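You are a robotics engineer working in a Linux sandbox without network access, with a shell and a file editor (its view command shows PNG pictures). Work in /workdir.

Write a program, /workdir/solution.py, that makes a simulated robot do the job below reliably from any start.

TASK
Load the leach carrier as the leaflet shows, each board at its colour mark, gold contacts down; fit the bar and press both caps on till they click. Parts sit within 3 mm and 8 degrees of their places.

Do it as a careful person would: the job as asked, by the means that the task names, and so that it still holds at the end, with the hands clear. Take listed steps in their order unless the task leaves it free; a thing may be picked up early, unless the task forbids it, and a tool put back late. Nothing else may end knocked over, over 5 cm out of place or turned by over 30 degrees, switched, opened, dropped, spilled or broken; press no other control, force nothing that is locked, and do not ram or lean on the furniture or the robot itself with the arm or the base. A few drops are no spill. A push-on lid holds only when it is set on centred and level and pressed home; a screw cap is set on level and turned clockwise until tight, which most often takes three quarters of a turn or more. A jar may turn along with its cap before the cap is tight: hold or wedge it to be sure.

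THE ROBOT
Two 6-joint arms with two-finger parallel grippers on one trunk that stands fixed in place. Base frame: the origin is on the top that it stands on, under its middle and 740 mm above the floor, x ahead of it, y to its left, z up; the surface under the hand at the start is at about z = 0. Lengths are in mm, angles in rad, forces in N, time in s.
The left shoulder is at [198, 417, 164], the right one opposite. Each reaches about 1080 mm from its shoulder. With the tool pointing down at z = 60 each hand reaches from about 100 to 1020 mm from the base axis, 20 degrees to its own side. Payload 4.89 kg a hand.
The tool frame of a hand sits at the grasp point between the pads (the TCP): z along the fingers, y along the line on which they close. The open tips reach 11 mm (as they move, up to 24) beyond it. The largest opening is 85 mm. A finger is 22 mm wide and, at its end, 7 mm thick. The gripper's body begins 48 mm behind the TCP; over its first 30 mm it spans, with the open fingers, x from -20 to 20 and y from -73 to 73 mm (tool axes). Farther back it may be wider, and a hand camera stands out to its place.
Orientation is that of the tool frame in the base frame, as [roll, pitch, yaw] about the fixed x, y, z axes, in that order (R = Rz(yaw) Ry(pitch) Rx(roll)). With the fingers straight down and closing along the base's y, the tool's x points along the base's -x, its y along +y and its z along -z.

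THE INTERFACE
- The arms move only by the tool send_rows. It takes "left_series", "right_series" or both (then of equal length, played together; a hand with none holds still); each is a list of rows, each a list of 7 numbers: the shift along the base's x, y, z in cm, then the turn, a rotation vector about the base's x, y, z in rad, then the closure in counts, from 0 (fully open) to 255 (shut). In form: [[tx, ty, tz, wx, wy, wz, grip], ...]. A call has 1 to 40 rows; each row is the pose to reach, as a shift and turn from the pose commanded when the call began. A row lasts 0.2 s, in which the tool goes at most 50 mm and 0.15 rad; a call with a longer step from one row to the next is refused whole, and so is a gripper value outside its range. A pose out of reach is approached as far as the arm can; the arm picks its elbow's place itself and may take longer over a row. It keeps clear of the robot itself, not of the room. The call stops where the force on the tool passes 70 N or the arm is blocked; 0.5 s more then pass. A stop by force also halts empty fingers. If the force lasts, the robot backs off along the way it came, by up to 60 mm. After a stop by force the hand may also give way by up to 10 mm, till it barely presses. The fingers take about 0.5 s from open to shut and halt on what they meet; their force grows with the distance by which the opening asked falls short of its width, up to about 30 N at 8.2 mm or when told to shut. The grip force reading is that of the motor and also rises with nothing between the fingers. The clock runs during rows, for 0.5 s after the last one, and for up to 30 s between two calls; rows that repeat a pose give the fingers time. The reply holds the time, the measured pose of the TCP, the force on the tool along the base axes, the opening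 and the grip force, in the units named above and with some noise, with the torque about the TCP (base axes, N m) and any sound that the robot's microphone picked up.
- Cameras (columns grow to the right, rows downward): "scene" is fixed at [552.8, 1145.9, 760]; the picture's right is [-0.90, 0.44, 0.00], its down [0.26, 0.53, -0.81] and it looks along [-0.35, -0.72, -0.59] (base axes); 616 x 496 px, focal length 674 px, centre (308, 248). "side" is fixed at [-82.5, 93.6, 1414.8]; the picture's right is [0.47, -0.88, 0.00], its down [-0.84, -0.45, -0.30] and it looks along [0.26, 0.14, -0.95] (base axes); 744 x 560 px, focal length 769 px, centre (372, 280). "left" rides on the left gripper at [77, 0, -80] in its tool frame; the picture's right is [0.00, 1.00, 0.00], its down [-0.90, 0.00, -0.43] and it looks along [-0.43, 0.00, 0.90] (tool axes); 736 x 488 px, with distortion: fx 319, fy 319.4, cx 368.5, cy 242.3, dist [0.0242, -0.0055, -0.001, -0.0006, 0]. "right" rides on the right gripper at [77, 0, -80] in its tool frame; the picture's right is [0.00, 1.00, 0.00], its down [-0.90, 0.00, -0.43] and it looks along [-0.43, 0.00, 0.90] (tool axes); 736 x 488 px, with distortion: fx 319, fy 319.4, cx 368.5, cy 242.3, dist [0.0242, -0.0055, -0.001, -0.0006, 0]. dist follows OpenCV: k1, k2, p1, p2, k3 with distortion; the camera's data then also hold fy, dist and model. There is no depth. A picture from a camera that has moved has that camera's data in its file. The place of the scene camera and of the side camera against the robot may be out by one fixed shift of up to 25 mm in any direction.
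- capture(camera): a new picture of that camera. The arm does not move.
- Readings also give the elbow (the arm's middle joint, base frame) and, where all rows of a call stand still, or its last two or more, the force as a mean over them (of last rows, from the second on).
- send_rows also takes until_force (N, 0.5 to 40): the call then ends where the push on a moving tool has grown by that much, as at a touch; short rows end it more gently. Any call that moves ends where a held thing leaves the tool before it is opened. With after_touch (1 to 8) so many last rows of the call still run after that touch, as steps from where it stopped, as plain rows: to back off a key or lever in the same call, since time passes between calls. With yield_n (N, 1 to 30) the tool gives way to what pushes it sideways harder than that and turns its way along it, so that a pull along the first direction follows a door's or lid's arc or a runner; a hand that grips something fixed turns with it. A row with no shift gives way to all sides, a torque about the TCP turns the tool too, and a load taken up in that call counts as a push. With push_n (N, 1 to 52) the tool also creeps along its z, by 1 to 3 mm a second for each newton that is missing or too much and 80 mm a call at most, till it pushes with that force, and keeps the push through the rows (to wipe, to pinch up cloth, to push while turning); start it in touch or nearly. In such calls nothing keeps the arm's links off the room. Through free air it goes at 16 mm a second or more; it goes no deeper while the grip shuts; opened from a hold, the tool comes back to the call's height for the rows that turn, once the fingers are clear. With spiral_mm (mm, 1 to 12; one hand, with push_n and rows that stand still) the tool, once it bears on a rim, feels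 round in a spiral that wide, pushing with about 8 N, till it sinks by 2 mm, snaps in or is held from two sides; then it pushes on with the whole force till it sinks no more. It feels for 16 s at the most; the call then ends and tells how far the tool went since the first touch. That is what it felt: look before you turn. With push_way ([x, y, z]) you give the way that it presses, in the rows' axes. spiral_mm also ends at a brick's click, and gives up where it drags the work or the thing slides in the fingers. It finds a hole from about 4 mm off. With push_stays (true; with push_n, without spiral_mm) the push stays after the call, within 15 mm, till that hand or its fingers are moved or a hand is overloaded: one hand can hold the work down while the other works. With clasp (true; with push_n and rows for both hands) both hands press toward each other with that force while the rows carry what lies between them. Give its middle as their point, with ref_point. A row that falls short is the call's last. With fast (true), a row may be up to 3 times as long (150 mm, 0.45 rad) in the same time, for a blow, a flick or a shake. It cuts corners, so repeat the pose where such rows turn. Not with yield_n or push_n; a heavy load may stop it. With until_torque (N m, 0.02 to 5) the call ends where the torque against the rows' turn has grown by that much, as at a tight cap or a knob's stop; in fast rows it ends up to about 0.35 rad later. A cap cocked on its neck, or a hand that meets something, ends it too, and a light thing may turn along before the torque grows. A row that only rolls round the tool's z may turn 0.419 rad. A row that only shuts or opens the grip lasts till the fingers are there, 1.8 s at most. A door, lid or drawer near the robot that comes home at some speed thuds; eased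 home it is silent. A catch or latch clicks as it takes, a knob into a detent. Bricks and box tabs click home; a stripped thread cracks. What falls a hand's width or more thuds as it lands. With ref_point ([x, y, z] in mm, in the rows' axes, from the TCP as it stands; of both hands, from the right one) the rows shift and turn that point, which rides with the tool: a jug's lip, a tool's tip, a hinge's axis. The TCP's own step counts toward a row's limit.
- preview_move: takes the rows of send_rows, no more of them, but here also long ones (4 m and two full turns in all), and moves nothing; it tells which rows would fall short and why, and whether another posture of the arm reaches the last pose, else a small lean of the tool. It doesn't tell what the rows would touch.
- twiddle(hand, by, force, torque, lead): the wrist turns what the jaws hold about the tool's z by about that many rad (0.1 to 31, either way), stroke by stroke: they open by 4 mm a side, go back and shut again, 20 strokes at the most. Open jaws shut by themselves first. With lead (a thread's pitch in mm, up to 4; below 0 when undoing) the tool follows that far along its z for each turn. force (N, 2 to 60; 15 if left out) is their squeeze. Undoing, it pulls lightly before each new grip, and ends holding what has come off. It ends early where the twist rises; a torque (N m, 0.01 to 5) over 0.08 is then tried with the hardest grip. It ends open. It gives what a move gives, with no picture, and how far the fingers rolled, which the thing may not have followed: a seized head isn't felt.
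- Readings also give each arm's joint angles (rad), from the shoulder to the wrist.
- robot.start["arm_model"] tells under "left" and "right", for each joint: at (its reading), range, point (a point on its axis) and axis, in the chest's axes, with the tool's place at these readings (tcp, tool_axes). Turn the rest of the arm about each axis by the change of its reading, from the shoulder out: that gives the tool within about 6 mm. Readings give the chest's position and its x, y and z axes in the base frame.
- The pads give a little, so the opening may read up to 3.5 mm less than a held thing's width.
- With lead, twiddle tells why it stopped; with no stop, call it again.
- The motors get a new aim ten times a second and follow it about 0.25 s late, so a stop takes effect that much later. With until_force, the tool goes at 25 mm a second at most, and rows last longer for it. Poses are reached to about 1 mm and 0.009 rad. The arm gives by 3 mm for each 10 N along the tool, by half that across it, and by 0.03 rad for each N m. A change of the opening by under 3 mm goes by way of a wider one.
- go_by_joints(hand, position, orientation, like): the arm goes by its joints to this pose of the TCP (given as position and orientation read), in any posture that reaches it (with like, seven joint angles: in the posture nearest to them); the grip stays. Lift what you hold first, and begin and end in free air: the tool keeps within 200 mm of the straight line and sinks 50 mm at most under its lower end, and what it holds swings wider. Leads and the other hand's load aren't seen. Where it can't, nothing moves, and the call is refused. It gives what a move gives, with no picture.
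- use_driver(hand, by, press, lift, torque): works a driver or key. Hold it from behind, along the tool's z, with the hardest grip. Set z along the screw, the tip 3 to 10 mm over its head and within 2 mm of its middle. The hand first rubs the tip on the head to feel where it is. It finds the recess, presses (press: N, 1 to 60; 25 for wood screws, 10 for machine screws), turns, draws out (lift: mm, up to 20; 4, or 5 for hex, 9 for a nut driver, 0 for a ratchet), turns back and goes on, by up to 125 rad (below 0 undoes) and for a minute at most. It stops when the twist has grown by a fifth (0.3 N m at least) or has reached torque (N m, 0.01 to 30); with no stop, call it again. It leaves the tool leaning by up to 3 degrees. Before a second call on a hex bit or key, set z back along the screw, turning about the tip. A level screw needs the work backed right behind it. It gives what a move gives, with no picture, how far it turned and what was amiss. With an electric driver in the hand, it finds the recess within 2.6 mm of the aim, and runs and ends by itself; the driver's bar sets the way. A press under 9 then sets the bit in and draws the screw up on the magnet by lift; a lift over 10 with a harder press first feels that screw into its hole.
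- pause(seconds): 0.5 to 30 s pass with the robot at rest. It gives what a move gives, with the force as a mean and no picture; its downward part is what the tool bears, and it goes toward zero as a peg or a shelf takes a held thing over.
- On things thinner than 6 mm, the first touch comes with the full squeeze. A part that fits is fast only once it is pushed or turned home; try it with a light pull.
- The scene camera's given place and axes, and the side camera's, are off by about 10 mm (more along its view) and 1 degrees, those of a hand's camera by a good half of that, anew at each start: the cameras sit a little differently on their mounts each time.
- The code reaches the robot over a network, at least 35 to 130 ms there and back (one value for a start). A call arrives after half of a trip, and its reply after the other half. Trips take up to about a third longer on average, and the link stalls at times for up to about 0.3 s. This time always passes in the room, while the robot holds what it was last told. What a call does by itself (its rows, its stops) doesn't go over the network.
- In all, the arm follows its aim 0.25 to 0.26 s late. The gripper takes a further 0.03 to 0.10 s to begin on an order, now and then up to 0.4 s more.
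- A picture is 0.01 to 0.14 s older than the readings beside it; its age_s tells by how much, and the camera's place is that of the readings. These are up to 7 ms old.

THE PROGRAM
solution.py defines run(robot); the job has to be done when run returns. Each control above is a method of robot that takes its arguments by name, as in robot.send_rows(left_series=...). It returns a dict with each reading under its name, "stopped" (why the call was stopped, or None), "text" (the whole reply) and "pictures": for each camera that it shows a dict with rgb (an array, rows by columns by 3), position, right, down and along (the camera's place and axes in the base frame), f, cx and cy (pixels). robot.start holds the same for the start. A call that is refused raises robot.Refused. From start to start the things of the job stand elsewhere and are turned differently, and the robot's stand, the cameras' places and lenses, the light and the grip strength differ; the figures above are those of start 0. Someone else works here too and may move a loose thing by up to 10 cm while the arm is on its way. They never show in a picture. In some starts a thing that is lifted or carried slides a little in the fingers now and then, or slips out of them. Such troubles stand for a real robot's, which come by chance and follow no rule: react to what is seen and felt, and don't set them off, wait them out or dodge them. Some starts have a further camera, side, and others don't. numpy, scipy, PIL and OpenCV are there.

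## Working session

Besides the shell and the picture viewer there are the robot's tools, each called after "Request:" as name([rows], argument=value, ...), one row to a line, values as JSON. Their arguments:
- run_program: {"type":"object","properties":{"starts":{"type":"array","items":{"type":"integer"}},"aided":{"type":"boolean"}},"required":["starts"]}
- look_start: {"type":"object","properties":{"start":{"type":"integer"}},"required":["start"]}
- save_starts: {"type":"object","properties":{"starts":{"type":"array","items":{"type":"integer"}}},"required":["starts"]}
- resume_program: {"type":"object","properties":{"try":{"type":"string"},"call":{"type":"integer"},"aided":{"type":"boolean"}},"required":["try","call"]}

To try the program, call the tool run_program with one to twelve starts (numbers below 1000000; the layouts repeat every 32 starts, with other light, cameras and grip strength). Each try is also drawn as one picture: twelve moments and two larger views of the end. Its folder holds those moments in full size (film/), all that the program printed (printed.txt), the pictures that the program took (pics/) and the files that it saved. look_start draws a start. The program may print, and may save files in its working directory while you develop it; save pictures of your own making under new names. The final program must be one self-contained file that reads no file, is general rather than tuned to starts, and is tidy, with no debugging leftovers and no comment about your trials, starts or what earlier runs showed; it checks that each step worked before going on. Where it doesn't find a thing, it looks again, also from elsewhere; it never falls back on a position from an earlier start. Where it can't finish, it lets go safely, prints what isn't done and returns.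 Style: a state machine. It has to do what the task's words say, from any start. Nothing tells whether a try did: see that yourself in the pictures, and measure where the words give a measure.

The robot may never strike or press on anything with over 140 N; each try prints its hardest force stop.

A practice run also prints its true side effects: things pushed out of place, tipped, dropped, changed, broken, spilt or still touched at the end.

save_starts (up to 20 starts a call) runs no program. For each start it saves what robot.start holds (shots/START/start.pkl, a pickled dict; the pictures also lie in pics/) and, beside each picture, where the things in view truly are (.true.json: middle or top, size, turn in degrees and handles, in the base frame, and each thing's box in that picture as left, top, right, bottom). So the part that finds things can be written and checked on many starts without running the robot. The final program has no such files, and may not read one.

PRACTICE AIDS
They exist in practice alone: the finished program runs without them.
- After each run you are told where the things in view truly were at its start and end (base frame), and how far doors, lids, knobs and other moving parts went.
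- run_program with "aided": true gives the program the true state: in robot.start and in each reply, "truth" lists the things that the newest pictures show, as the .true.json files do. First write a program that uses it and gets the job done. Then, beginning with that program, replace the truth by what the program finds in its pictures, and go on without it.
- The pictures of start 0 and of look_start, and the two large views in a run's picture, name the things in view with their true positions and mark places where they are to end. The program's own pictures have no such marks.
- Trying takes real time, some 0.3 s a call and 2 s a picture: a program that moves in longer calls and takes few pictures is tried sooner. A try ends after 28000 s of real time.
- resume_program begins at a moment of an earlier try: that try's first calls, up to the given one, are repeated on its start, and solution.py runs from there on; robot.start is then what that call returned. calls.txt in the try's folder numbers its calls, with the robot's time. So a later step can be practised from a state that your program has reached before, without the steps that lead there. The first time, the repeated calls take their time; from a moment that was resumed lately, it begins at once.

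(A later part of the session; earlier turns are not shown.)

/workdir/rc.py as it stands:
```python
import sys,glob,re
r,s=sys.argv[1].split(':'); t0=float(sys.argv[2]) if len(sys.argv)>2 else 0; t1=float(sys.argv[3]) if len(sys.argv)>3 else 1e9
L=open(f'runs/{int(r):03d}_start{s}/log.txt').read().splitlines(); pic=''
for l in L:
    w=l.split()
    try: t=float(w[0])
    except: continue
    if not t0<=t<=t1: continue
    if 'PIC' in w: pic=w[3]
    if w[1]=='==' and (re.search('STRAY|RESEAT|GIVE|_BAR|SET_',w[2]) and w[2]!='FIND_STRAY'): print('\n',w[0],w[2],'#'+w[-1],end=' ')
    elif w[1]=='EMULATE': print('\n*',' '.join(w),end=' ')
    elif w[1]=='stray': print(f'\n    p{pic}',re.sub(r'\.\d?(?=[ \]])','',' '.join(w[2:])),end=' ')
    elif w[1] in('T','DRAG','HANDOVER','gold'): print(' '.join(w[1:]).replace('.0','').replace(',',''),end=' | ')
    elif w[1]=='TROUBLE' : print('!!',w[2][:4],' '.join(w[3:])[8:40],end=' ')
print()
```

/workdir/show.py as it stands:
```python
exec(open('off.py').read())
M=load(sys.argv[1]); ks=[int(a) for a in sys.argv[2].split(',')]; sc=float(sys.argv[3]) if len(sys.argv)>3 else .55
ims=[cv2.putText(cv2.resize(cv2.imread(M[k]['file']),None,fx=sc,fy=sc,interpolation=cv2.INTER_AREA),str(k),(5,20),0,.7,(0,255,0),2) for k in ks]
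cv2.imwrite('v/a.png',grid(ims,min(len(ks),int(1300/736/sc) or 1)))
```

```bash
cd /workdir; python3 rc.py 52:165 425 900 | cut -c1-220 | head -120
```

```text
!! INSE 'a part slipped out of the finge 
    p50 [254 137 26] [ -0 -0 -85] 0.74 0.93 
* 472.5 EMULATE carrier green !! PICK 'a part slipped out of the finge 
    p56 [284 142 25] [124 0 -86 ] 1.27 1.91 T green [282 142 26] -86 48 [15 37] | 
 515.6 RIGHT_STRAY #315 
    p61 [284 140 28] [-97 -6 -86] 1.48 3.19 T green [292 139 27] -86 6 [8 45] | T green [271 140 27] -86 6 [8 45] | 
 573.2 DRAG_STRAY #349 DRAG [ 7. -91. 0.] | 
    p73 [284 139 30] [ 73 -5 -85] 1.32 2.99 
    p76 [282 138 28] [-79 5 -83] 1 3.21 T green [292 136 27] -86 7 [8 45] | T green [271 140 27] -86 6 [8 45] | 
 655.6 DRAG_STRAY #394 DRAG [ 6. -88. 0.] | 
    p87 [283 141 28] [ 82 6 -85] 1 3.35 
    p90 [283 139 29 ] [100 6 -83] 1 3.22 T green [271 140 27] -86 7 [8 45] | 
 730.4 DRAG_STRAY #436 DRAG [-24. -18. 0.] | 
    p97 [268 133 24] [-97 2 93 ] 1 3.1 
 782.7 DRAG_STRAY #462 DRAG [ 6. -91. 0.] | 
    p109 [270 132 26] [-83 4 -85] 1.52 3.26 
    p112 [269 131 26] [-102 3 -87] 1.51 3.16 
 859.1 DRAG_STRAY #506 DRAG [ 6. -89. 0.] | 
```

```bash
cd /workdir; python3 show.py 52:165 56,61,73,87 0.7; sed -n '/ 472.5 /,/ 660/p' runs/052_start165/log.txt | cut -c1-200 | head -110
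```

```text
  472.5 #289  mv r 3 [357.1, -33.0, 46.5] F [0.2, -0.2, 0.3] [-0.03, 0.0, 0.07] gap 1.9 26.5   
  472.5 EMULATE carrier green
  474.1 #290  mv r 5 [356.1, -33.6, 114.4] F [-0.1, 1.0, -0.8] [0.01, -0.02, -0.04] gap 1.9 26.7   
  474.1 INHAND green [-2  0 23] 0 z 76.0
  477.7 #292  mv r 15 [282.4, 139.7, 88.5] F [-0.3, -0.2, -0.7] [0.03, -0.03, -0.02] gap 1.9 26.6   
  477.7 INHAND green [-1  0 23] 0 z 50.0
  479.2 #293  mv r 3 [282.4, 139.7, 88.5] F [-0.1, -0.4, 1.2] [-0.01, 0.0, 0.03] gap 14.0 0.1   
  480.8 #294  mv r 3 [282.4, 139.7, 88.6] F [-0.3, 0.3, 0.4] [0.04, -0.04, 0.01] gap 0.0 26.6   
  480.8 TROUBLE PICK_BOARD Dropped('a part slipped out of the fingers')
  480.8 == CHOOSE_BOARD after call 294
  480.8 == FIND_STRAY after call 294
  482.1 #295  mv r 4 [281.3, 139.2, 116.6] F [0.1, -0.8, -0.4] [0.02, 0.03, -0.01] gap 0.0 26.4   
  486.6 #297  mv r 19 [352.6, -468.7, 376.6] F [0.2, 0.6, 0.5] [0.02, 0.02, 0.0] gap 0.0 26.2   
  488.0 #299  mv l 4 [150.0, 179.6, 639.4] F [-0.4, 0.1, 0.5] [0.01, -0.01, -0.03] gap 84.9 0.0   
  488.0 #300 PIC 52 left ['views', 'overviews']
  488.0 holes [492.  57.] 81 0.7 0.66 0.65
  491.8 #302  mv l 14 [196.1, 115.3, 189.9] F [0.1, -1.2, 0.0] [-0.02, 0.01, -0.01] gap 84.9 0.0   
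  491.8 #303 PIC 53 left ['views', 'relocate']
  491.8 spot 1.85 [191.7 133.7] -175.5
  491.8 fit [192.79 132.97] -175.79 [('rail', 115, 1.0), ('red end', 24, 1.0), ('green end', 24, 1.0), ('slot', 179, 0.8)]
  497.3 #305  mv l 22 [267.2, 157.1, 150.2] F [-0.3, 0.1, -0.5] [-0.02, 0.0, 0.0] gap 84.9 0.0   
  499.0 #306  mv l 6 [279.0, 163.5, 145.1] F [0.3, 0.5, 0.4] [-0.01, 0.03, 0.0] gap 84.9 0.0   
  499.0 #307 PIC 54 left ['views', 'views_around']
  504.2 #309  mv l 22 [293.2, 152.4, 147.7] F [0.1, 0.0, 0.2] [0.02, -0.03, 0.0] gap 84.9 0.0   
  508.7 #310  mv l 20 [302.0, 143.2, 150.1] F [-0.4, -0.3, -0.1] [0.0, -0.01, 0.01] gap 84.9 0.0   
  508.7 #311 PIC 55 left ['views', 'views_around']
  513.8 #313  mv l 22 [266.0, 137.3, 151.6] F [0.0, -0.1, -0.3] [0.02, -0.02, 0.02] gap 84.9 0.1   
  515.6 #314  mv l 6 [261.6, 137.3, 150.1] F [0.3, 0.6, 0.2] [0.01, 0.0, -0.01] gap 84.9 0.0   
  515.6 #315 PIC 56 left ['views', 'views_around']
  515.6 stray [284.2 142.7  25.1] [124.9   0.1 -86. ] 1.27 1.91
  515.6    T green  [282.0, 142.0, 26.0] -86.0 48 [15.0, 37.0]
  515.6 == RIGHT_STRAY after call 315
  522.2 #318  mv l 16 [290.1, 174.9, 118.3] F [0.7, 0.3, -0.4] [-0.02, 0.01, -0.03] gap 29.7 0.0   
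  522.2 #319 PIC 57 left ['right_stray', 'run']
  522.2 top edge 0.8095238095238095 [-2.4 -3.2]
  522.2 top end 13.5
  525.1 #320  mv l 11 [293.4, 171.6, 67.1] F [-0.8, -1.4, 0.1] [0.0, 0.02, 0.01] gap 13.4 0.1 {'until_force': 6.0}  
  526.5 #321  mv l 4 [293.0, 174.5, 67.4] F [-0.9, -0.4, 0.1] [0.01, 0.01, -0.02] gap 13.4 0.0   
  527.8 #322  mv l 4 [293.5, 173.6, 66.2] F [0.6, -0.8, -0.7] [-0.01, 0.0, 0.01] gap 13.4 0.2   
  527.8 settled 2 [-0.09  0.28 -0.8 ] [ 5.6 -0.   3.2]
  529.2 #323  mv l 4 [292.6, 173.4, 58.8] F [1.1, -0.1, 0.8] [0.03, 0.03, 0.0] gap 13.4 0.0 {'until_force': 6.0}  
  530.6 #324  mv l 3 [293.4, 173.4, 59.9] F [1.6, 0.7, 2.2] [-0.02, -0.02, 0.1] gap 2.4 26.3   
  531.9 #325  mv l 4 [293.1, 173.1, 69.1] F [0.2, 0.1, -0.6] [0.02, -0.04, 0.02] gap 2.1 26.9   
  531.9 INHAND green [-34  -1  35] 4 z 18.0
  534.9 #326  mv l 12 [275.6, 171.5, 83.9] F [0.5, 0.0, -0.4] [0.02, -0.02, 0.01] gap 2.1 26.9 {'until_force': 3.0}  
  534.9 INHAND green [-35  -1  36] 4 z 33.0
  536.3 #327  mv l 4 [293.3, 173.4, 85.7] F [-0.8, 0.0, 0.5] [0.03, 0.0, 0.03] gap 2.1 27.2   
  536.3 INHAND green [-35  -1  36] 4 z 35.0
  537.6 #328  mv l 4 [293.4, 173.8, 71.6] F [0.8, 0.3, -0.3] [0.02, -0.02, 0.0] gap 2.1 26.9   
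  537.6 INHAND green [-34  -1  36] 4 z 20.0
  537.6 settled 1 [-0.14  0.06  0.87] [-0.  5. -1.]
  538.9 #329  mv l 6 [293.9, 173.1, 68.1] F [-0.9, -0.3, -0.5] [0.02, 0.0, -0.02] gap 2.4 26.3 {'until_force': 2.0} stopped in row 4 (left hand): the force on the tool changed by as much as was asked;
  538.9 INHAND green [-34  -1  35] 5 z 17.0
  540.1 #330  mv l 3 [293.9, 173.1, 68.0] F [0.0, 0.3, -0.8] [0.0, 0.02, 0.01] gap 6.6 0.0   
  541.6 #331  mv l 5 [293.5, 173.9, 74.9] F [-0.5, 0.7, 0.1] [0.04, 0.0, 0.01] gap 6.6 0.0   
  543.0 #332  mv l 3 [293.5, 173.9, 74.9] F [-0.8, -0.2, -0.3] [0.01, -0.04, -0.01] gap 0.0 25.3   
  543.0 settled 0 [-0.56  0.06 -0.1 ] [ 3. -3. -1.]
  545.7 #333  mv l 12 [294.0, 174.2, 63.9] F [-0.5, -1.3, 1.0] [-0.03, -0.02, 0.0] gap 0.0 24.9 {'until_force': 3.0} stopped in row 10 (left hand): the force on the tool changed by as much as was aske
  545.7 HEIGHT True 1.88 0.6
  547.2 #334  mv l 5 [293.8, 174.4, 115.8] F [-0.6, 0.0, 0.1] [0.0, -0.03, 0.01] gap 0.0 24.3   
  547.2 == CHOOSE_BOARD after call 334
  547.2 == FIND_STRAY after call 334
  549.2 #336  mv l 7 [193.7, 117.2, 189.1] F [-0.1, 1.2, -0.5] [-0.03, 0.0, 0.0] gap 85.1 0.0   
  549.2 #337 PIC 58 left ['views', 'relocate']
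  549.2 spot 1.81 [194.4 131.6] -175.5
  549.2 fit [192.75 132.77] -175.86 [('rail', 116, 0.98), ('red end', 23, 1.0), ('green end', 24, 1.0), ('slot', 213, 0.84)]
  554.8 #339  mv l 22 [269.9, 159.1, 148.8] F [0.5, 0.0, 0.1] [0.0, 0.01, -0.01] gap 85.1 0.0   
  556.6 #340  mv l 6 [281.4, 164.2, 145.5] F [0.1, -0.3, 0.3] [0.01, -0.03, 0.0] gap 85.1 0.0   
  556.6 #341 PIC 59 left ['views', 'views_around']
  561.7 #343  mv l 22 [292.7, 153.0, 149.1] F [-0.3, -0.3, 0.0] [-0.05, 0.0, 0.02] gap 85.1 0.1   
  566.3 #344  mv l 20 [305.1, 143.8, 150.6] F [0.0, -0.3, 0.6] [-0.02, -0.01, 0.0] gap 85.1 0.0   
  566.3 #345 PIC 60 left ['views', 'views_around']
  571.5 #347  mv l 22 [266.2, 141.8, 149.3] F [-0.3, 0.1, 1.0] [0.01, -0.01, 0.0] gap 85.1 0.1   
  573.2 #348  mv l 6 [262.7, 140.5, 150.4] F [0.3, -0.1, 0.3] [0.02, 0.0, -0.01] gap 85.1 0.3   
  573.2 #349 PIC 61 left ['views', 'views_around']
  573.2 stray [284.5 140.6  28.2] [-97.4  -6.2 -86.5] 1.48 3.19
  573.2    T green  [292.0, 139.0, 27.0] -86.0 6 [8.0, 45.0]
  573.2    T green  [271.0, 140.0, 27.0] -86.0 6 [8.0, 45.0]
  573.2 == DRAG_STRAY after call 349
  578.3 #352  mv l 5 [285.2, 142.7, 113.1] F [-0.3, 0.0, 0.1] [0.0, -0.01, 0.06] gap 0.0 26.4   
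  578.3 DRAG [  7. -91.   0.]
  582.5 #353  mv l 25 [283.2, 142.1, 65.2] F [0.0, 0.3, 1.7] [0.02, -0.02, -0.01] gap 0.0 26.3 {'until_force': 3.0} stopped in row 18 (left hand): the force on the tool changed by as much as was asked
  582.5 #354 PIC 62 left ['drag_stray', 'run']
  586.3 #355  mv l 16 [284.8, 123.9, 66.3] F [-0.8, 2.4, 3.8] [0.07, -0.03, 0.04] gap 0.0 26.3 {'push_n': 4.0}  
  586.3 #356 PIC 63 left ['drag_stray', 'run']
  586.3 towed? 2947 [ 8.4 17.8]
  590.2 #357  mv l 16 [286.1, 105.8, 66.9] F [-0.8, 2.2, 4.1] [0.09, -0.06, 0.02] gap 0.0 25.9 {'push_n': 4.0}  
  590.2 #358 PIC 64 left ['drag_stray', 'run']
  590.2 towed? 2971 [ 7.7 16. ]
  594.1 #359  mv l 16 [287.3, 88.0, 68.4] F [-0.3, 2.5, 4.3] [0.06, -0.04, 0.02] gap 0.0 22.5 {'push_n': 4.0}  
  594.1 #360 PIC 65 left ['drag_stray', 'run']
  594.1 towed? 2933 [ 8.1 15.4]
  598.0 #361  mv l 16 [288.8, 68.6, 71.0] F [0.0, 0.9, 6.9] [0.06, -0.09, 0.01] gap 0.0 26.1 {'push_n': 4.0}  
  598.0 #362 PIC 66 left ['drag_stray', 'run']
  598.0 towed? 2937 [17.6 22.7]
  601.8 #363  mv l 16 [289.2, 50.8, 57.9] F [0.0, 0.3, 0.3] [0.01, -0.01, 0.0] gap 0.0 26.6 {'push_n': 4.0}  
  601.8 #364 PIC 67 left ['drag_stray', 'run']
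  601.8 towed? 2498 [16.9 22.4]
  605.7 #365  mv l 16 [290.3, 32.2, 36.1] F [-0.1, -0.1, 0.7] [0.02, 0.01, -0.03] gap 0.0 26.4 {'push_n': 4.0}  
  605.7 #366 PIC 68 left ['drag_stray', 'run']
  605.7 towed? 1547 [13.6 22.1]
  607.4 #367  mv l 5 [288.6, 32.3, 114.3] F [0.6, -0.4, -0.4] [0.03, -0.05, 0.04] gap 0.0 26.2   
  607.4 == FIND_STRAY after call 367
  611.6 #369  mv l 18 [197.3, 117.0, 190.1] F [0.1, 0.2, 0.3] [0.0, -0.01, 0.02] gap 85.2 0.2   
  611.6 #370 PIC 69 left ['views', 'relocate']
  611.6 spot 1.81 [194.4 131.4] -175.5
  611.6 fit [192.85 133.  ] -175.86 [('rail', 116, 0.99), ('red end', 24, 1.0), ('green end', 24, 1.0), ('slot', 203, 0.8)]
  615.6 #372  mv l 14 [372.4, -57.0, 127.0] F [0.3, 0.5, -0.4] [0.04, 0.02, 0.03] gap 85.2 0.0   
  615.6 #373 PIC 70 left ['views', 'relocate']
  615.6 lines 3.07 [354.2 -54.6] 85.0
```

View /workdir/v/a.png

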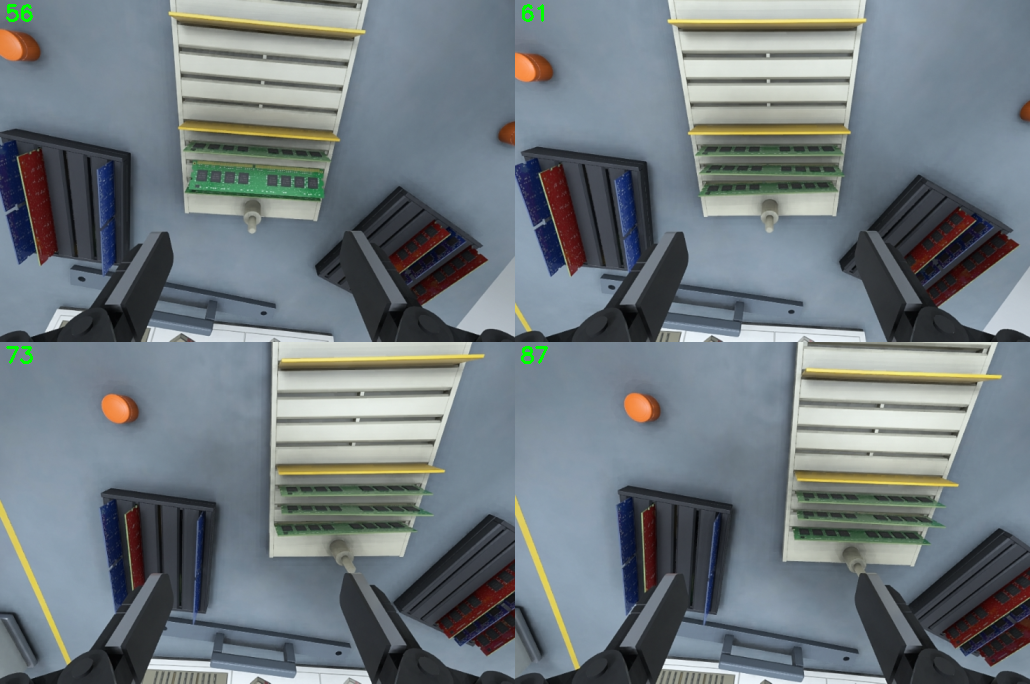

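```bash
cd /workdir; sed -n 40,470p src/p6_job.py
```

```text
# The state in which to try again with a part that is still held after trouble.
RETRY = {State.INSERT_BOARD: State.INSERT_BOARD, State.LAY_STRAY: State.LAY_STRAY,
         State.INSPECT_STRAY: State.INSPECT_STRAY, State.PASS_STRAY: State.INSPECT_STRAY,
         State.PASS_BAR: State.PASS_BAR, State.FIT_BAR: State.FIT_BAR, State.FIT_CAP: State.FIT_CAP}
# After every third failure in these states the part is set down and taken afresh.
REGRIP = (State.PASS_STRAY, State.PASS_BAR, State.FIT_BAR, State.FIT_CAP)
MOST_VISITS = 24


class Job:
    """What is known of the bench, and one method for each state, which gives the next state.

    Every board is either in a filled berth or among the strays; one in the fingers is a stray too.
    """

    def __init__(self, robot):
        self.hands = [Hand(robot, "left"), Hand(robot, "right")]
        self.hand = self.hands[0]
        self.carrier = new_carrier(np.eye(4))
        self.racks, self.strays = [], []
        self.bare_posts = [-POST_X, POST_X]
        self.visits = Counter()     # states entered since the last part was put in its place
        self.tried = []             # tool poses at which a part has been tried since then
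        self.dragged = []           # places from which a board has been dragged since then
        self.transfer = None        # the way of the board at hand
        self.stray = None           # that board, once it has left its berth
        self.held = None            # the pose of the held part in the tool's frame
        self.height = None          # how far the board just let go stands above its seat
        self.evidence = 0.0         # how clearly the marks show that the carrier's x points to its red end
        self.ground = None          # the bench round a stray board or a cap, seen from above
        self.bar = None             # the frame at which the bar was last known to be
        self.cap = None             # the rough place of the cap that is next
        self.post = None            # the post that it goes on
        self.lean = None            # how the tool leans while it holds that cap

    @property
    def trays(self):
        return [self.carrier, *self.racks]

    @property
    def obstacles(self):
        """What is known to be in the way of a stray board."""
        return self.trays if self.bar is None else [*self.trays, LooseBar(self.bar)]

    @property
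    def holder(self):
        return next((hand for hand in self.hands if hand.holding), None)

    @property
    def loading(self):
        return not all(berth.filled for berth in self.carrier.berths)

    @property
    def partner(self):
        """The hand that is not at work."""
        return next(hand for hand in self.hands if hand is not self.hand)

    def boards(self, colour):
        return [berth for rack in self.racks for berth in rack.berths if berth.filled and berth.colour == colour]

    def gaps(self, colour):
        return [berth for berth in self.carrier.berths if not berth.filled and berth.colour == colour]

    def undone(self):
        steps = [f"{len(self.gaps(colour))} {colour} board(s)" for colour in LOADING_ORDER if self.gaps(colour)]
        if not self.carrier.bar_fitted:
            steps.append("the bar")
        if self.bare_posts:
            steps.append(f"{len(self.bare_posts)} cap(s)")
        return steps

    def note_progress(self):
        self.visits.clear()
        self.tried.clear()
        self.dragged.clear()

    # Choosing hands and poses

    def use(self, hand):
        """Puts this hand to work and the other out of its way."""
        self.hand = hand
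        self.partner.park()
        return hand

    def easiest(self, tools, hands=None, cost=lambda tool: 0.0):
        """The easiest of these tool poses that a hand can reach; that hand is put to work."""
        options = [(hand.effort(tool) + cost(tool) + 1.5 * (hand is not self.hand), hand, tool)
                   for hand in hands or self.hands for tool in tools if hand.strain(tool) < TOO_STRAINED]
        for _, hand, tool in sorted(options, key=itemgetter(0))[:12]:
            if self.use(hand).route(tool):
                return tool
        raise Trouble("no hand reaches a part")

    def repeats(self, tool):
        """How often the fingers have been tried at about this place and this way round."""
        tips = apply(tool, FINGERTIPS)
        return sum(distance(tips, apply(other, FINGERTIPS)) < 10 and abs(tool[:3, 1] @ other[:3, 1]) > 0.8
                   for other in self.tried)

    def approach_stray(self, tools, gap):
        """Brings a hand above the best of these tool poses at the stray board, and gives that pose."""
        def cost(tool):
            crowding = 1 - self.clear_share(apply(tool, FINGER_PRINTS))
            return distance(apply(tool, FINGERTIPS), self.stray.centre) / 10 + 20 * crowding + 6 * self.repeats(tool)
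        tool = self.easiest(tools, cost=cost)
        self.tried.append(tool)
        self.hand.travel(raised(tool, HOVER), gap)
        return tool

    def plan(self, source, targets, grasps):
        """The easiest transfer that a hand can really make; that hand is put to work."""
        rankings = [rank_transfers(hand, source, targets, grasps) for hand in self.hands]
        for ranking in sorted(filter(None, rankings), key=lambda r: r[0][0] + 1.5 * (r[0][1].hand is not self.hand)):
            hand, verdicts = self.use(ranking[0][1].hand), {}
            for _, transfer in ranking:
                for place in (transfer.source, transfer.target):
                    key = place, transfer.grasp.tobytes()
                    if key not in verdicts and len(verdicts) < 30:
                        verdicts[key] = bool(hand.route(raised(place.frame @ transfer.grasp, -2.0)))
                    if not verdicts.get(key):
                        break
                else:
                    trace_log("PLAN", transfer.hand.name, transfer.source.colour, np.round(transfer.source.frame[:2, 3]), "->", transfer.target.x, transfer.target.y, "cost", round(_, 1), "grasp", np.round(transfer.grasp[:3, 3]), np.round(transfer.grasp[0, 2], 2))  #DBG
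                    return transfer
        raise Trouble(f"no hand can bring a {source.colour} board to the carrier")

    # Looking about

    def views(self, poses, hands=None, most=4):
        """Pictures from the easiest of these tool poses, by the hand at work first."""
        for hand in hands or sorted(self.hands, key=lambda h: h is not self.hand):
            costs = [hand.effort(tool) + 0.15 * k for k, tool in enumerate(poses)]
            for k in np.argsort(costs)[:most]:
                if costs[k] < TOO_STRAINED and self.use(hand).try_travel(poses[k], FULL_GAP):
                    yield hand.look()

    def overviews(self):
        """Pictures of the whole bench, each from another place."""
        yield from self.views([PARK["left"]], self.hands[:1])
        for spot, yaw in (((330, 300, 0), -1.0), ((330, -60, 0), 0.8), ((300, 120, 0), 0.0)):
            poses = [viewpoint(spot, yaw + turn, 520, 0.2) for turn in (0, 0.5, -0.5)]
            yield from itertools.islice(self.views(poses), 1)

    def views_over(self, point, height, yaw=0.0):
        """Pictures from straight above a point, facing along yaw or against it if that is easy."""
        turns = np.radians([0, 180, 25, -25, 155, -155, 55, -55, 125, -125, 90, -90])
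        return self.views([viewpoint(point, yaw + turn, height, 0.1) for turn in turns], most=3)

    def views_around(self, point, yaw):
        """One picture from above a point and one from either side of the line that runs along yaw."""
        views = list(itertools.islice(self.views_over(point, 230, yaw), 1))
        for side in (1, -1):
            poses = [viewpoint(point, yaw + side * np.pi / 2 + turn, 215, 0.42) for turn in (0, 0.4, -0.4, 0.8, -0.8)]
            views += itertools.islice(self.views(poses), 1)
        return views

    def search(self, last, places, locate):
        """The frame of a part that was last at this frame, looked for at these places and then round the
        first of them; or None. locate gives it, or None, from the views of one place."""
        yaw, searched = np.arctan2(last[1, 0], last[0, 0]), []
        places = [*places, *places[0] + 130.0 * circle(5)]
        while places:
            place = np.array([*places.pop(0)[:2], TRAY_TOP])
            if all(distance(place, other) > 50 for other in searched):
                searched.append(place)
                views = self.views_around(place, yaw)
                frame = locate(views, place) if views else None
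                if frame is None:
                    continue
                if any(distance(frame[:3, 3], other) <= 50 for other in searched):
                    self.ground = TopView(views[0], 0.0, around(place, 220), 3.0)
                    return frame
                places.insert(0, frame[:3, 3])
                yaw = np.arctan2(frame[1, 0], frame[0, 0])
        for tray in self.trays:
            self.relocate(tray)
        return None

    def relocate(self, tray):
        """Looks for a tray round its last place, and tells whether it was found."""
        others = [other for other in self.trays if other is not tray]
        for view in self.views_over(tray.centre, 290 if tray.is_carrier else 230, heading(tray.frame) + np.pi / 2):
            if tray.is_carrier:
                rough = spot_carrier(view, tray, tray.centre, 120)
                frame = None if rough is None else fit_carrier(view, tray, rough, 8.0)
            else:
                frame = spot_rack(view, tray, tray.centre, 120, others)
            if frame is not None:
                tray.frame = frame
                return True
        return False

    def sight_bar(self):
        """Notes where the bar lies if an overview shows it, and tells whether one does."""
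        for view in self.overviews():
            frame = spot_bar(view, self.trays)
            if frame is not None:
                self.bar = frame
                return True
        return False

    def sight_carrier(self, view):
        """Brings the carrier's frame up to date, looking again from above if this view is not enough for that.
        Tells whether the hand at work can go on from this view."""
        hand, before = self.hand, self.carrier.frame
        frame = fit_carrier(view, self.carrier, before)
        if frame is not None:
            self.carrier.frame = frame
            return True
        if not self.relocate(self.carrier):
            raise Trouble("the carrier is lost from sight")
        ends = [(-POST_X, 0.0, 0.0), (POST_X, 0.0, 0.0)]
        moved = np.abs(apply(before, ends) - apply(self.carrier.frame, ends)).max()
        return moved < 3.0 and self.use(hand).try_travel(view.tool)

    # States: finding the carrier and the boards

    def survey(self):
        for view in self.overviews():
            frame = spot_carrier(view, self.carrier, BENCH_MIDDLE, 230)
            if frame is not None:
                self.carrier.frame = frame
                return State.CALIBRATE
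        raise Trouble("the carrier is nowhere to be seen")

    def calibrate(self):
        carrier, self.evidence = self.carrier, 0.0
        for hand in sorted(self.hands, key=lambda h: h is not self.hand):
            views = []
            for quarter, (aside, height, lean) in enumerate(2 * [(100, 300, 0.15), (0, 175, 0.6)]):
                yaw = heading(carrier.frame) + quarter * np.pi / 2
                poses = [viewpoint(apply(carrier.frame @ pose(yaw=quarter * np.pi / 2), (0, share * aside, TRAY_TOP)),
                                   yaw + turn, height + more, lean + leaning)
                         for share in (1, 0)
                         for more, leaning in ((0, 0), (20, 0.25), (50, -0.3)) for turn in (0, 0.3, -0.3)]
                views += itertools.islice(self.views(poses, [hand]), 1)
            result = calibrate_camera(views, carrier)
            if result is None:
                raise Trouble(f"the {hand.name} camera could not be calibrated")
            hand.mount, carrier.frame = result
            hand.gains = hand.gains * white_balance(views, carrier)
            self.evidence += sum(mark_evidence(view, carrier) for view in views)
        return State.READ_MARKS

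    def read_marks(self):
        """Tells the carrier's red end from its green one, by the marks on one of its long sides."""
        carrier = self.carrier
        for side in (1, -1):
            poses = [viewpoint(apply(carrier.frame, (0.0, side * TRAY_HALF_WIDTH, 9.0)),
                               heading(carrier.frame) - side * np.pi / 2 + turn, height, lean)
                     for turn in (0, 0.5, -0.5, 0.9, -0.9, 1.2, -1.2) for height, lean in ((200, 0.6), (260, 0.75))]
            views = self.views(poses, most=3)
            while abs(self.evidence) < 0.5 and (view := next(views, None)):
                if self.sight_carrier(view):
                    self.evidence += mark_evidence(view, carrier)
        trace_log("marks", self.evidence)  #DBG
        if abs(self.evidence) < 0.5:
            raise Trouble("the carrier's colour marks cannot be read")
        if self.evidence < 0:
            carrier.frame = carrier.frame @ HALF_TURN
        return State.READ_RACKS

    def read_racks(self):
        self.racks = []
        for overview in self.overviews():
            for middle in spot_racks(overview, self.carrier):
                if not any(rack.covers(middle, 20.0) for rack in self.racks):
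                    self.add_rack(middle)
            if all(len(self.boards(colour)) >= len(self.gaps(colour)) for colour in LOADING_ORDER):
                return State.CHOOSE_BOARD
        raise Trouble("not all boards were found")

    def add_rack(self, middle):
        rack = next(filter(None, (identify_rack(view, middle) for view in self.views_over(middle, 190))), None)
        if rack is None:
            return
        poses = [viewpoint(rack.centre + (0, 0, BOARD_TOP), heading(rack.frame) + turn, 200, lean)
                 for lean in (0.55, 0.7) for turn in (0, np.pi, 0.4, -0.4, np.pi + 0.4, np.pi - 0.4)]
        for view in self.views(poses):
            berths = read_rack(view, rack)
            if berths:
                rack.berths = berths
                trace_log("RACK", np.round(rack.centre, 1), round(np.degrees(heading(rack.frame)), 1), [(b.colour[0], b.chips, b.filled) for b in rack.berths])  #DBG
                self.racks.append(rack)
                return

    # States: loading the boards

    def choose_board(self):
        colour = next((colour for colour in LOADING_ORDER if self.gaps(colour)), None)
        if colour is None:
            return State.INSPECT_CARRIER
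        self.stray = next((stray for stray in self.strays if stray.colour == colour), None)
        if self.stray:
            return State.FIND_STRAY
        # The board that is farthest from the right arm has the fewest berths to choose from.
        source = max(self.boards(colour), key=lambda berth: distance(berth.frame[:3, 3], ARM_BASE["right"]))
        self.transfer = self.plan(source, self.gaps(colour), board_grasps(source.length))
        return State.PICK_BOARD

    def vacate(self, berth):
        """Counts a berth's board among the strays from now on."""
        berth.filled = False
        self.strays.append(Stray(berth.colour, berth.frame))
        return self.strays[-1]

    def fill(self, berth, stray):
        berth.filled = True
        self.strays.remove(stray)

    def take(self, frame, grasp, gap, thickness, top=0.0):
        """Pinches the part that stands at this frame, with its top at this z, and notes how it is held."""
        depth = top - apply(grasp, FINGERTIPS)[2]
        self.hand.pinch(frame @ grasp, gap, -(depth + 5.0) * frame[:3, 2], thickness, (1.5, 0.7, 2.0))
        along, _, height = apply(inverse(self.hand.tool @ inverse(grasp)), frame[:3, 3])
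        self.held = inverse(grasp) @ pose(along, 0.0, height)

    def pick_board(self):
        hand, source, grasp = self.hand, self.transfer.source, self.transfer.grasp
        hand.travel(raised(source.frame @ grasp, HOVER), LOOKING_GAP)
        view = hand.look()
        board = standing_board(view, source)
        if board is None or not rack_matches(view, source.tray):
            before = source.frame
            self.relocate(source.tray)
            if distance(before[:3, 3], source.frame[:3, 3]) > 3.0 or self.visits[State.PICK_BOARD] == 1:
                return State.CHOOSE_BOARD
            if board is None:
                self.vacate(source)
                return State.CHOOSE_BOARD
            self.use(hand).travel(view.tool, LOOKING_GAP)
        self.take(board, grasp, PICK_GAP, FACE_PINCH)
        # The pinch sets the board upright, and the light rack follows.
        across = (inverse(source.frame) @ hand.tool @ self.held)[1, 3]
        source.tray.frame = shifted(source.tray.frame, across * source.frame[:3, 1])
        self.stray = self.vacate(source)
        hand.rise()
        return State.INSERT_BOARD

    def backdrops(self):
        """Tool poses from which the held board's end stands out against a plain strip of the carrier."""
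        carrier, target = self.carrier, self.transfer.target
        taken = [berth.x for berth in carrier.berths if berth.filled]
        strips = [*(carrier.slot_xs[1:] - CARRIER_PITCH / 2), -120.0, 120.0]
        for x in sorted(strips, key=lambda x: abs(x - target.x) + 300 * any(abs(x - t) < 15 for t in taken)):
            board = shifted(target.frame, (x - target.x) * carrier.frame[:3, 0] + (0, 0, HOVER))
            eye = apply(inverse(board), self.hand.eye_at(board @ inverse(self.held)))
            yield board @ pose(y=0.4 * eye[1]) @ inverse(self.held)

    def insert_board(self):
        hand, target, shifts = self.use(self.holder), self.transfer.target, []
        for tool in itertools.islice((tool for tool in self.backdrops() if hand.try_travel(tool)), 4):
            view = hand.look()
            if not self.sight_carrier(view):
                return State.INSERT_BOARD
            shift = held_board_shift(view, view.tool @ self.held, target.length)
            trace_log("end shift", shift and round(shift, 1))  #DBG
            if shift is not None:
                if abs(shift) < 3.5 or any(abs(shift - other) < 1.5 for other in shifts):
                    self.held = self.held @ pose(shift)
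                    break
                shifts.append(shift)
        seat, foot = target.frame @ inverse(self.held), apply(self.held, (0, 0, -BOARD_HEIGHT))
        entry = (TRAY_TOP + 1.5 if target.colour == "yellow" else STOP_TOP + 2.0) - SLOT_FLOOR
        hand.travel(raised(seat, HOVER))
        for height, step, room in ((18.0, 4.0, (1.0, 1.0, 2.5)), (entry, 2.0, (0.3, 0.9, 0.9))):
            if hand.feel_down(seat[2, 3] + height + 1.0, 3.0, step):
                break
            hand.settle(raised(seat, height), foot, room)
        if hand.tool[2, 3] > seat[2, 3] + 18.0:
            raise Trouble("something is in the way of a board")
        if not carrier_in_place(hand.look(), self.carrier, 2.5) and self.visits[State.INSERT_BOARD] < 4:
            raise Trouble("the carrier has moved")
        hand.set_gap(RELEASE_GAP)
        self.stray.frame = target.frame
        return State.CHECK_BOARD

    def board_height(self, along):
        """How far the board's top edge stands above its seat, felt that far along from the grasp."""
        target = self.transfer.target
        height = self.hand.touch(target.frame @ pose(along) @ self.transfer.grasp, BOARD_TOP)
        if height is None or not -2.5 < height < 10.5:
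            raise Trouble("a board is not in its slot")
        return height

    def check_board(self):
        self.height = self.board_height(0.0)
        if self.height > 0.9:
            return State.RESEAT_BOARD if self.visits[State.RESEAT_BOARD] < 3 else State.FIND_STRAY
        self.fill(self.transfer.target, self.stray)
        self.note_progress()
        self.hand.rise()
        return State.CHOOSE_BOARD

    def reseat_board(self):
        """Draws a board that rests on a stop toward its lower end."""
        hand, target, grasp = self.hand, self.transfer.target, self.transfer.grasp
        along = -np.sign(grasp[0, 3] or 1.0) * min(30.0, 0.25 * target.length)
        slope = (self.board_height(along) - self.height) / along
        hand.move(raised(hand.tool, 10.0))
        tool = target.frame @ grasp
        tool = raised(tool, BOARD_TOP + self.height - 8.5 - apply(tool, FINGERTIPS)[2])
        hand.pinch(tool, 12.0, (0.0, 0.0, -18.0), FACE_PINCH)
        hand.feel(-np.sign(slope) * 9.0 * target.frame[:3, 0] + (0, 0, 0.5), 2.5, 0.7)
        hand.set_gap(RELEASE_GAP)
        return State.CHECK_BOARD

    def feel_again(self, berth):
        """Brings a hand above a berth of the carrier in which the stray board seems to stand."""
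        self.transfer = self.plan(berth, [berth], board_grasps(berth.length))
        self.hand.travel(raised(berth.frame @ self.transfer.grasp, HOVER), 0.0)
        return State.CHECK_BOARD

    def inspect_carrier(self):
        """Looks over the loaded boards, and has any that does not look seated felt again."""
        carrier = self.carrier
        doubtful = [berth for berth in carrier.berths if berth.doubts < 2]
        for x in (-70.0, 0.0, 70.0, 100.0, 35.0, -35.0, -100.0):
            poses = [viewpoint(apply(carrier.frame, (x, 0.0, BOARD_TOP)), heading(carrier.frame) + turn, 210, 0.48)
                     for turn in (0, np.pi, 0.4, -0.4, np.pi + 0.4, np.pi - 0.4)]
            view = next(self.views(poses), None) if any(abs(berth.x - x) < 36 for berth in doubtful) else None
            if view is not None:
                if not self.sight_carrier(view):
                    return State.INSPECT_CARRIER
                doubtful = [berth for berth in doubtful if not looks_seated(view, berth)]
        trace_log("DOUBTFUL", [(b.x, b.y) for b in doubtful])  #DBG
        if not doubtful:
            return State.SEEK_BAR
        doubtful[0].doubts += 1
```

```bash
cd /workdir; grep -n "^def \|^class " src/p3_parts.py src/p2_vision.py; sed -n '/^def board_colours/,$p' src/p3_parts.py | head -5
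```

```text
src/p3_parts.py:6:def tints(rgb):
src/p3_parts.py:16:def trace_top_edge(view, frame, length, reach):
src/p3_parts.py:41:def shows_board(view, berth, reach=3.0):
src/p3_parts.py:47:def standing_board(view, board):
src/p3_parts.py:64:def looks_seated(view, berth):
src/p3_parts.py:83:def came_along(tray, before, after):
src/p3_parts.py:96:def rack_matches(view, rack):
src/p3_parts.py:108:def spot_racks(view, carrier):
src/p3_parts.py:124:def spot_rack(view, rack, point, radius, others=()):
src/p3_parts.py:158:def full_rack(frame, slots):
src/p3_parts.py:164:def identify_rack(view, middle):
src/p3_parts.py:177:def read_face(view, frame, length):
src/p3_parts.py:195:def read_rack(view, rack):
src/p3_parts.py:211:def held_board_shift(view, frame, length):
src/p3_parts.py:243:class Silhouette:
src/p3_parts.py:286:def evolve(poses, judge, steps):
src/p3_parts.py:296:def locate_board(colour, trays, wary, views, point, radius=SEARCH_RADIUS):
src/p3_parts.py:332:def outline_board(view, guess, length):
src/p3_parts.py:356:def contacts_evidence(view, frame, length):
src/p3_parts.py:371:def spot_bar(view, trays):
src/p3_parts.py:396:def measure_bar(view, guess):
src/p3_parts.py:419:def bar_outline(spacing):
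src/p3_parts.py:430:class Sketch:
src/p3_parts.py:477:def locate_bar(trays, views, point, radius=SEARCH_RADIUS):
src/p3_parts.py:498:def spot_caps(view, trays):
src/p3_parts.py:516:def measure_cap(view, guess):
src/p2_vision.py:6:class View:
src/p2_vision.py:53:def read_pixels(image, pixels):
src/p2_vision.py:60:def chroma(rgb):
src/p2_vision.py:64:def colour_masks(rgb, least_saturation=0.42):
src/p2_vision.py:77:class Edges:
src/p2_vision.py:94:class Trace:
src/p2_vision.py:140:def slid(frame, step):
src/p2_vision.py:145:def fit_flat(trace, frame, softness):
src/p2_vision.py:152:def fit_mount(traces, frame, mount, softness):
src/p2_vision.py:164:class TopView:
src/p2_vision.py:247:def around(point, radius):
src/p2_vision.py:254:def carrier_edges(carrier, frame, view, with_slots):
src/p2_vision.py:271:def carrier_is_confirmed(trace, frame, slot_share=0.55):
src/p2_vision.py:282:def fit_carrier(view, carrier, guess, reach=6.0):
src/p2_vision.py:293:def carrier_in_place(view, carrier, reach):
src/p2_vision.py:302:def turned_like(frame, other):
src/p2_vision.py:307:def spot_carrier(view, carrier, point, radius):
src/p2_vision.py:316:def mark_evidence(view, carrier):
src/p2_vision.py:331:def calibrate_camera(views, carrier):
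src/p2_vision.py:357:def white_balance(views, carrier):
```

```bash
cd /workdir; sed -n 1,63p src/p3_parts.py; sed -n 236,370p src/p3_parts.py; sed -n '/^def run/,$p' src/p6_job.py; sed -n '/def after_trouble/,/^def run/p' src/p6_job.py | head -80
```

```text
# ---------------------------------------------------------------------------------------------
# Boards and racks

def tints(rgb):
    """How strongly each value has each board colour; zero on the carrier, the racks and the bench."""
    red, green, blue = np.moveaxis(rgb, -1, 0)
    excess = {"yellow": np.minimum(red, 1.6 * green - 0.3 * red) - 2 * blue,
              "green": green - 1.2 * np.maximum(red, blue),
              "blue": blue - 1.25 * np.maximum(red, green),
              "red": red - 1.9 * np.maximum(green, blue)}
    return {colour: np.maximum(value, 0.0) for colour, value in excess.items()}


def trace_top_edge(view, frame, length, reach):
    """Finds a board's top edge near the frame: a tinted line, lighter than the face below it and
    lighter or more tinted than what lies behind it.

    Gives the share of the line that is plain to see (None if it is hidden) and the y at which it seems
    to pass either end.
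    """
    places, ys = np.linspace(-0.9, 0.9, 24), np.arange(-reach - 5, reach + 5, 0.2)
    points = apply(frame, lattice(places * length / 2, ys, [0.0])).reshape(len(places), len(ys), 3)
    rgb, seen = view.sample(points), view.shows(points)
    level = np.where(seen, rgb.max(2), np.nan)
    side = 1 if apply(inverse(frame), view.eye)[1] < 0 else -1
    rise, fall = (np.nan_to_num(level - np.roll(level, s * 7, 1)) for s in (side, -side))
    plain = (rise > 6 + 0.12 * level) & (chroma(rgb) > 3 + 0.1 * level)
    plain &= (fall > 0.25 * level) | (chroma(rgb) - np.roll(chroma(rgb), -side * 8, 1) > 9)
    merit = np.where(plain, np.sqrt(np.maximum(rise + 0.5 * np.maximum(fall, 0), 0)), 0)
    middles, slopes = np.meshgrid(np.arange(-reach, reach + 0.1, 0.2), np.arange(-0.6 * reach, 0.6 * reach + 0.1, 0.2))
    lines = middles.reshape(-1, 1) + slopes.reshape(-1, 1) * places
    rows, columns = np.arange(len(places)), np.clip(np.round((lines - ys[0]) / 0.2).astype(int), 0, len(ys) - 1)
    best = np.argmax(merit[rows, columns].sum(1) - 0.5 * np.abs(slopes.ravel()))
    visible = seen[rows, columns[best]]
    share = plain[rows, columns[best]][visible].mean() if visible.sum() >= 6 else None
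    return share, middles.flat[best] + slopes.flat[best] * np.array([-1.0, 1.0])


def shows_board(view, berth, reach=3.0):
    """Whether a board's top edge runs along the berth; None if the view can't tell."""
    share, _ = trace_top_edge(view, berth.frame, berth.length, reach)
    return None if share is None else share > 0.6


def standing_board(view, board):
    """The exact frame of a standing board, from its top edge and the end under the camera; or None."""
    share, ends = trace_top_edge(view, board.frame, board.length, 5.0)
    trace_log("top edge", share, np.round(ends, 1))  #DBG
    if share is None or share < 0.45:
        return None
    frame = board.frame @ pose(y=ends.mean(), yaw=(ends[1] - ends[0]) / board.length)
    side = np.sign(apply(inverse(frame), view.eye)[0])
    xs = np.arange(-18.0, 14.0, 0.25)
    points = apply(frame, lattice(side * (board.length / 2 + xs), [-0.4, 0.0, 0.4], [0.0])).reshape(len(xs), 3, 3)
    rgb = view.sample(points)
    level = np.convolve((chroma(rgb) * rgb.max(2)).max(1), np.ones(5) / 5, "same")
    end = xs[np.argmax((level < 0.3 * np.median(level[:20])) & (xs > xs[20]))]
    trace_log("top end", end)  #DBG
    return frame @ pose(x=side * end) if view.shows(points, 2.0).all() and abs(end) < 12 else frame



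# ---------------------------------------------------------------------------------------------
# A board that has fallen

SEARCH_RADIUS = 110.0


class Silhouette:
    """How much each place of a view looks like a stray board, redrawn on one level: above 0 for its
    colour and below 0 for others. floor holds the height at which each ray meets something known."""
    LEVEL = 20.0

    def __init__(self, view, colour, trays, area, wary):
        self.top = top = TopView(view, self.LEVEL, area, 1.0)
        self.floor, alike = np.zeros(top.valid.shape, np.float32), np.zeros(top.valid.shape, np.uint8)
        least_saturation = np.full(top.valid.shape, 0.27, np.float32)
        berths = [berth for tray in trays for berth in tray.berths if berth.filled]
        for tray in trays:
            self._paint(self.floor, tray.frame, (tray.half_length, TRAY_HALF_WIDTH), (0.0, TRAY_TOP), TRAY_TOP)
            if tray.is_carrier:
                side = np.sign(apply(inverse(tray.frame), view.eye)[1])
                self._paint(alike, tray.frame @ pose(y=side * TRAY_HALF_WIDTH), (112.0, 1.0), (0.0, TRAY_TOP - 1), 1)
                # A board that mirrors the pale carrier loses most of its colour.
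                self._paint(least_saturation, tray.frame, (tray.half_length, TRAY_HALF_WIDTH), (TRAY_TOP,), 0.1)
        for z, berth in itertools.product(np.arange(-21.0, 0.0, 3.0), berths):
            self._paint(self.floor, berth.frame, (berth.length / 2, 1.5), (z, z + 3), BOARD_TOP + z + 1.5)
        for berth in (berth for berth in berths if berth.colour == colour):
            self._paint(alike, berth.frame, (berth.length / 2 + 1, 4.0), (-21.0, 0.0), 1)
        own = colour_masks(top.rgb, least_saturation)[colour]
        self.own = cv2.morphologyEx((own & top.valid & (alike == 0)).astype(np.uint8), cv2.MORPH_OPEN, np.ones((2, 2)))
        filled = cv2.morphologyEx(self.own, cv2.MORPH_CLOSE, cv2.getStructuringElement(cv2.MORPH_ELLIPSE, (15, 15)))
        if colour == "yellow":
            filled = cv2.erode(filled, np.ones((3, 3)))     # a divider's thickness widens its outline
        doubt = np.where(top.against_bench(top.rgb.min(2)) > 0.1, -0.2, -0.5)
        # The glossy faces of the other boards mirror a stray's colour.
        trust = np.where(wary & (self.floor > TRAY_TOP), 0.1, 1.0)
        self.weights = cv2.GaussianBlur(np.where(filled, trust, doubt * (top.valid & (alike == 0))), (0, 0), 1.0)

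    def _paint(self, layer, frame, half_size, zs, value):
        corners = apply(frame, lattice(*([-half, half] for half in half_size), zs))
        cv2.fillConvexPoly(layer, cv2.convexHull(np.stack(self.top.cells(corners)[::-1], 1)), value)

    def match(self, points, normals):
        """For each set of points that covers a board: its weight in the view, and the size it appears in."""
        cells, rays = self.top.cells(points), self.top.eye - points.mean(1)
        open_to_view = points[..., 2] > self.floor[cells]
        sizes = np.abs(np.sum(normals * rays, 1)) * (self.top.eye[2] - self.LEVEL) ** 2 / rays[:, 2] ** 3
        return sizes * (self.weights[cells] * open_to_view).mean(1), sizes * open_to_view.mean(1)


def evolve(poses, judge, steps):
    """The best pose (place, roll, pitch and yaw) that comes of weeding these out and varying them by
    ever smaller steps. judge gives the merits of poses at one of three degrees of fineness."""
    random, finenesses = np.random.default_rng(0), [0] * 8 + [1] * 10 + [2] * 6
    for spread, fineness, kept in zip(np.geomspace(1.0, 0.04, 24), finenesses, np.geomspace(200, 20, 24)):
        poses = poses[np.argsort(-judge(poses, fineness))[:int(kept)]]
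        poses = np.r_[poses, np.repeat(poses, 8, 0) + spread * random.normal(size=(8 * len(poses), 6)) * steps]
    return poses[np.argmax(judge(poses, 2))]


def locate_board(colour, trays, wary, views, point, radius=SEARCH_RADIUS):
    """The frame of a board that stands, leans or lies within radius of the point, taking its higher
    long edge for its top; or None. If wary, its colour in front of another board counts for little."""
    length, random = BOARD_LENGTH[colour], np.random.default_rng(0)
    height = BOARD_HEIGHT - (0.0 if colour == "yellow" else CONTACTS_HEIGHT)
    silhouettes = [Silhouette(view, colour, trays, around(point, radius + 90), wary) for view in views]

    def judge(poses, fineness):
        axes, density = Rotation.from_euler("xyz", poses[:, 3:]).as_matrix(), 3 * 2 ** fineness
        xs, zs = ((np.arange(n) + 0.5) / n - 0.5 for n in (round(density * length / height), density))
        points = poses[:, None, :3] + lattice(length * xs, [0.0], height * zs) @ axes.transpose(0, 2, 1)
        clearance = points[..., 2] - ground_level(points, trays)
        weight, size = np.sum([s.match(points, axes[:, :, 1]) for s in silhouettes], 0)
        floating = np.clip(clearance.min(1) - 2 - 5 * np.abs(axes[:, 2, 2]), 0, 8)
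        return weight - 0.02 * floating - 0.4 * np.abs(poses[:, 4]), size

    seeds = []
    for silhouette in silhouettes:
        places, eye = silhouette.top.points[silhouette.own > 0, :2], silhouette.top.eye
        places = places[np.linalg.norm(places - point[:2], axis=1) < radius]
        if len(places) > 100:
            places, zs = random.choice(places, 8000), random.uniform(1.0, 42.0, (8000, 1))
            places = eye[:2] + (places - eye[:2]) * (eye[2] - zs) / (eye[2] - Silhouette.LEVEL)
            seeds.append(np.c_[places, zs, random.uniform(-1, 1, (8000, 3)) * (np.pi / 2, 0.0, np.pi / 2)])
    if not seeds:
        return None
    best = evolve(np.concatenate(seeds), lambda *arguments: judge(*arguments)[0], (4.0, 4.0, 4.0, 0.25, 0.04, 0.07))
    (weight,), (size,) = judge(best[None], 2)
    x, y, z, roll, pitch, yaw = best
    trace_log("stray", np.round(best[:3], 1), np.round(np.degrees(best[3:]), 1), round(weight, 2), round(size, 2))  #DBG
    if weight < max(0.25 * size, 0.15):
        return None
    roll = wrap(2 * roll) / 2
    return pose(x, y, z, yaw, pitch, roll) @ pose(z=(height if abs(roll) < 1.2 else BOARD_HEIGHT) / 2)


def outline_board(view, guess, length):
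    """The frame of a board that is held by its edges, near the guess and with z across its face: vivid or
    glaring just inside its outline and dull just outside. It may have swung round the fingertips."""
    saturation = chroma(view.rgb) / (view.rgb.max(2) + 20)
    vivid = np.maximum(saturation / 0.4, (view.rgb[..., 2] - 170) / 30).clip(0, 1)
    pivot = apply(inverse(guess) @ view.tool, FINGERTIPS) * (1, 0, 0)
    usual = np.array([4.0, 1.5, 1.0, 0.03, 0.2, 0.06])
    insets = np.array([-1.7, -0.6, 0.6, 1.7])
    rims = np.array([np.r_[lattice(np.linspace(-x, x, 24), [-y, y], [0.0]),
                           lattice([-x, x], np.linspace(-y, y, 12), [0.0])]
                     for x, y in zip(length / 2 - insets, BOARD_HEIGHT / 2 - insets)])
    rims = rims[:, view.shows(apply(guess, rims[-1]), 20.0)]

    def judge(poses, _):
        axes = Rotation.from_euler("xyz", poses[:, 3:]).as_matrix()
        places = apply(guess, pivot + poses[:, None, :3] + (rims.reshape(-1, 3) - pivot) @ axes.transpose(0, 2, 1))
        levels = view.sample(places, vivid).reshape(len(poses), len(insets), -1).mean(2)
        return levels @ np.sign(insets) - 0.008 * np.sum((poses / usual) ** 2, 1)

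    best = evolve(np.random.default_rng(0).normal(size=(4000, 6)) * usual, judge, usual / 2)
    trace_log("outline", round(judge(best[None], 0)[0], 2), np.round(best[:3], 1), np.round(np.degrees(best[3:]), 1))  #DBG
    return guess @ pose(*pivot + best[:3], *best[:2:-1]) @ pose(*-pivot)


def contacts_evidence(view, frame, length):
    """Above zero if a board that lies in the frame's xy plane shows its gold contacts toward y, else below."""
    gold = []
    for side in (-1, 1):
        points = apply(frame, lattice(np.arange(6 - length / 2, length / 2 - 6, 0.5),
                                      side * (BOARD_HEIGHT / 2 - np.linspace(1.0, CONTACTS_HEIGHT - 1.0, 5)), [0.0]))
        rgb = view.sample(points[view.shows(points)])
        gold.append(np.median((rgb[:, :2].min(1) - rgb[:, 2]) / (chroma(rgb) + 25)))
    trace_log("gold", np.round(gold, 2))  #DBG
    return gold[1] - gold[0]


# ---------------------------------------------------------------------------------------------
# The bar and the caps

def run(robot):
    job, state = Job(robot), State.SURVEY
    job, state = resume(robot, job, state)  #DBG
    while state is not State.END:
        checkpoint(job, state)  #DBG
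        job.visits[state] += 1
        if job.visits[state] > MOST_VISITS:
            state = State.GIVE_UP
        try:
            state = getattr(job, state.name.lower())()
        except (Trouble, robot.Refused) as trouble:
            print(f"{state.name}: {trouble}")
            trace_log("TROUBLE", state.name, repr(trouble))  #DBG
            state = job.recover(state, trouble)
    print("Not done: " + ", ".join(job.undone()) if job.undone() else "The carrier is loaded and closed.")
```

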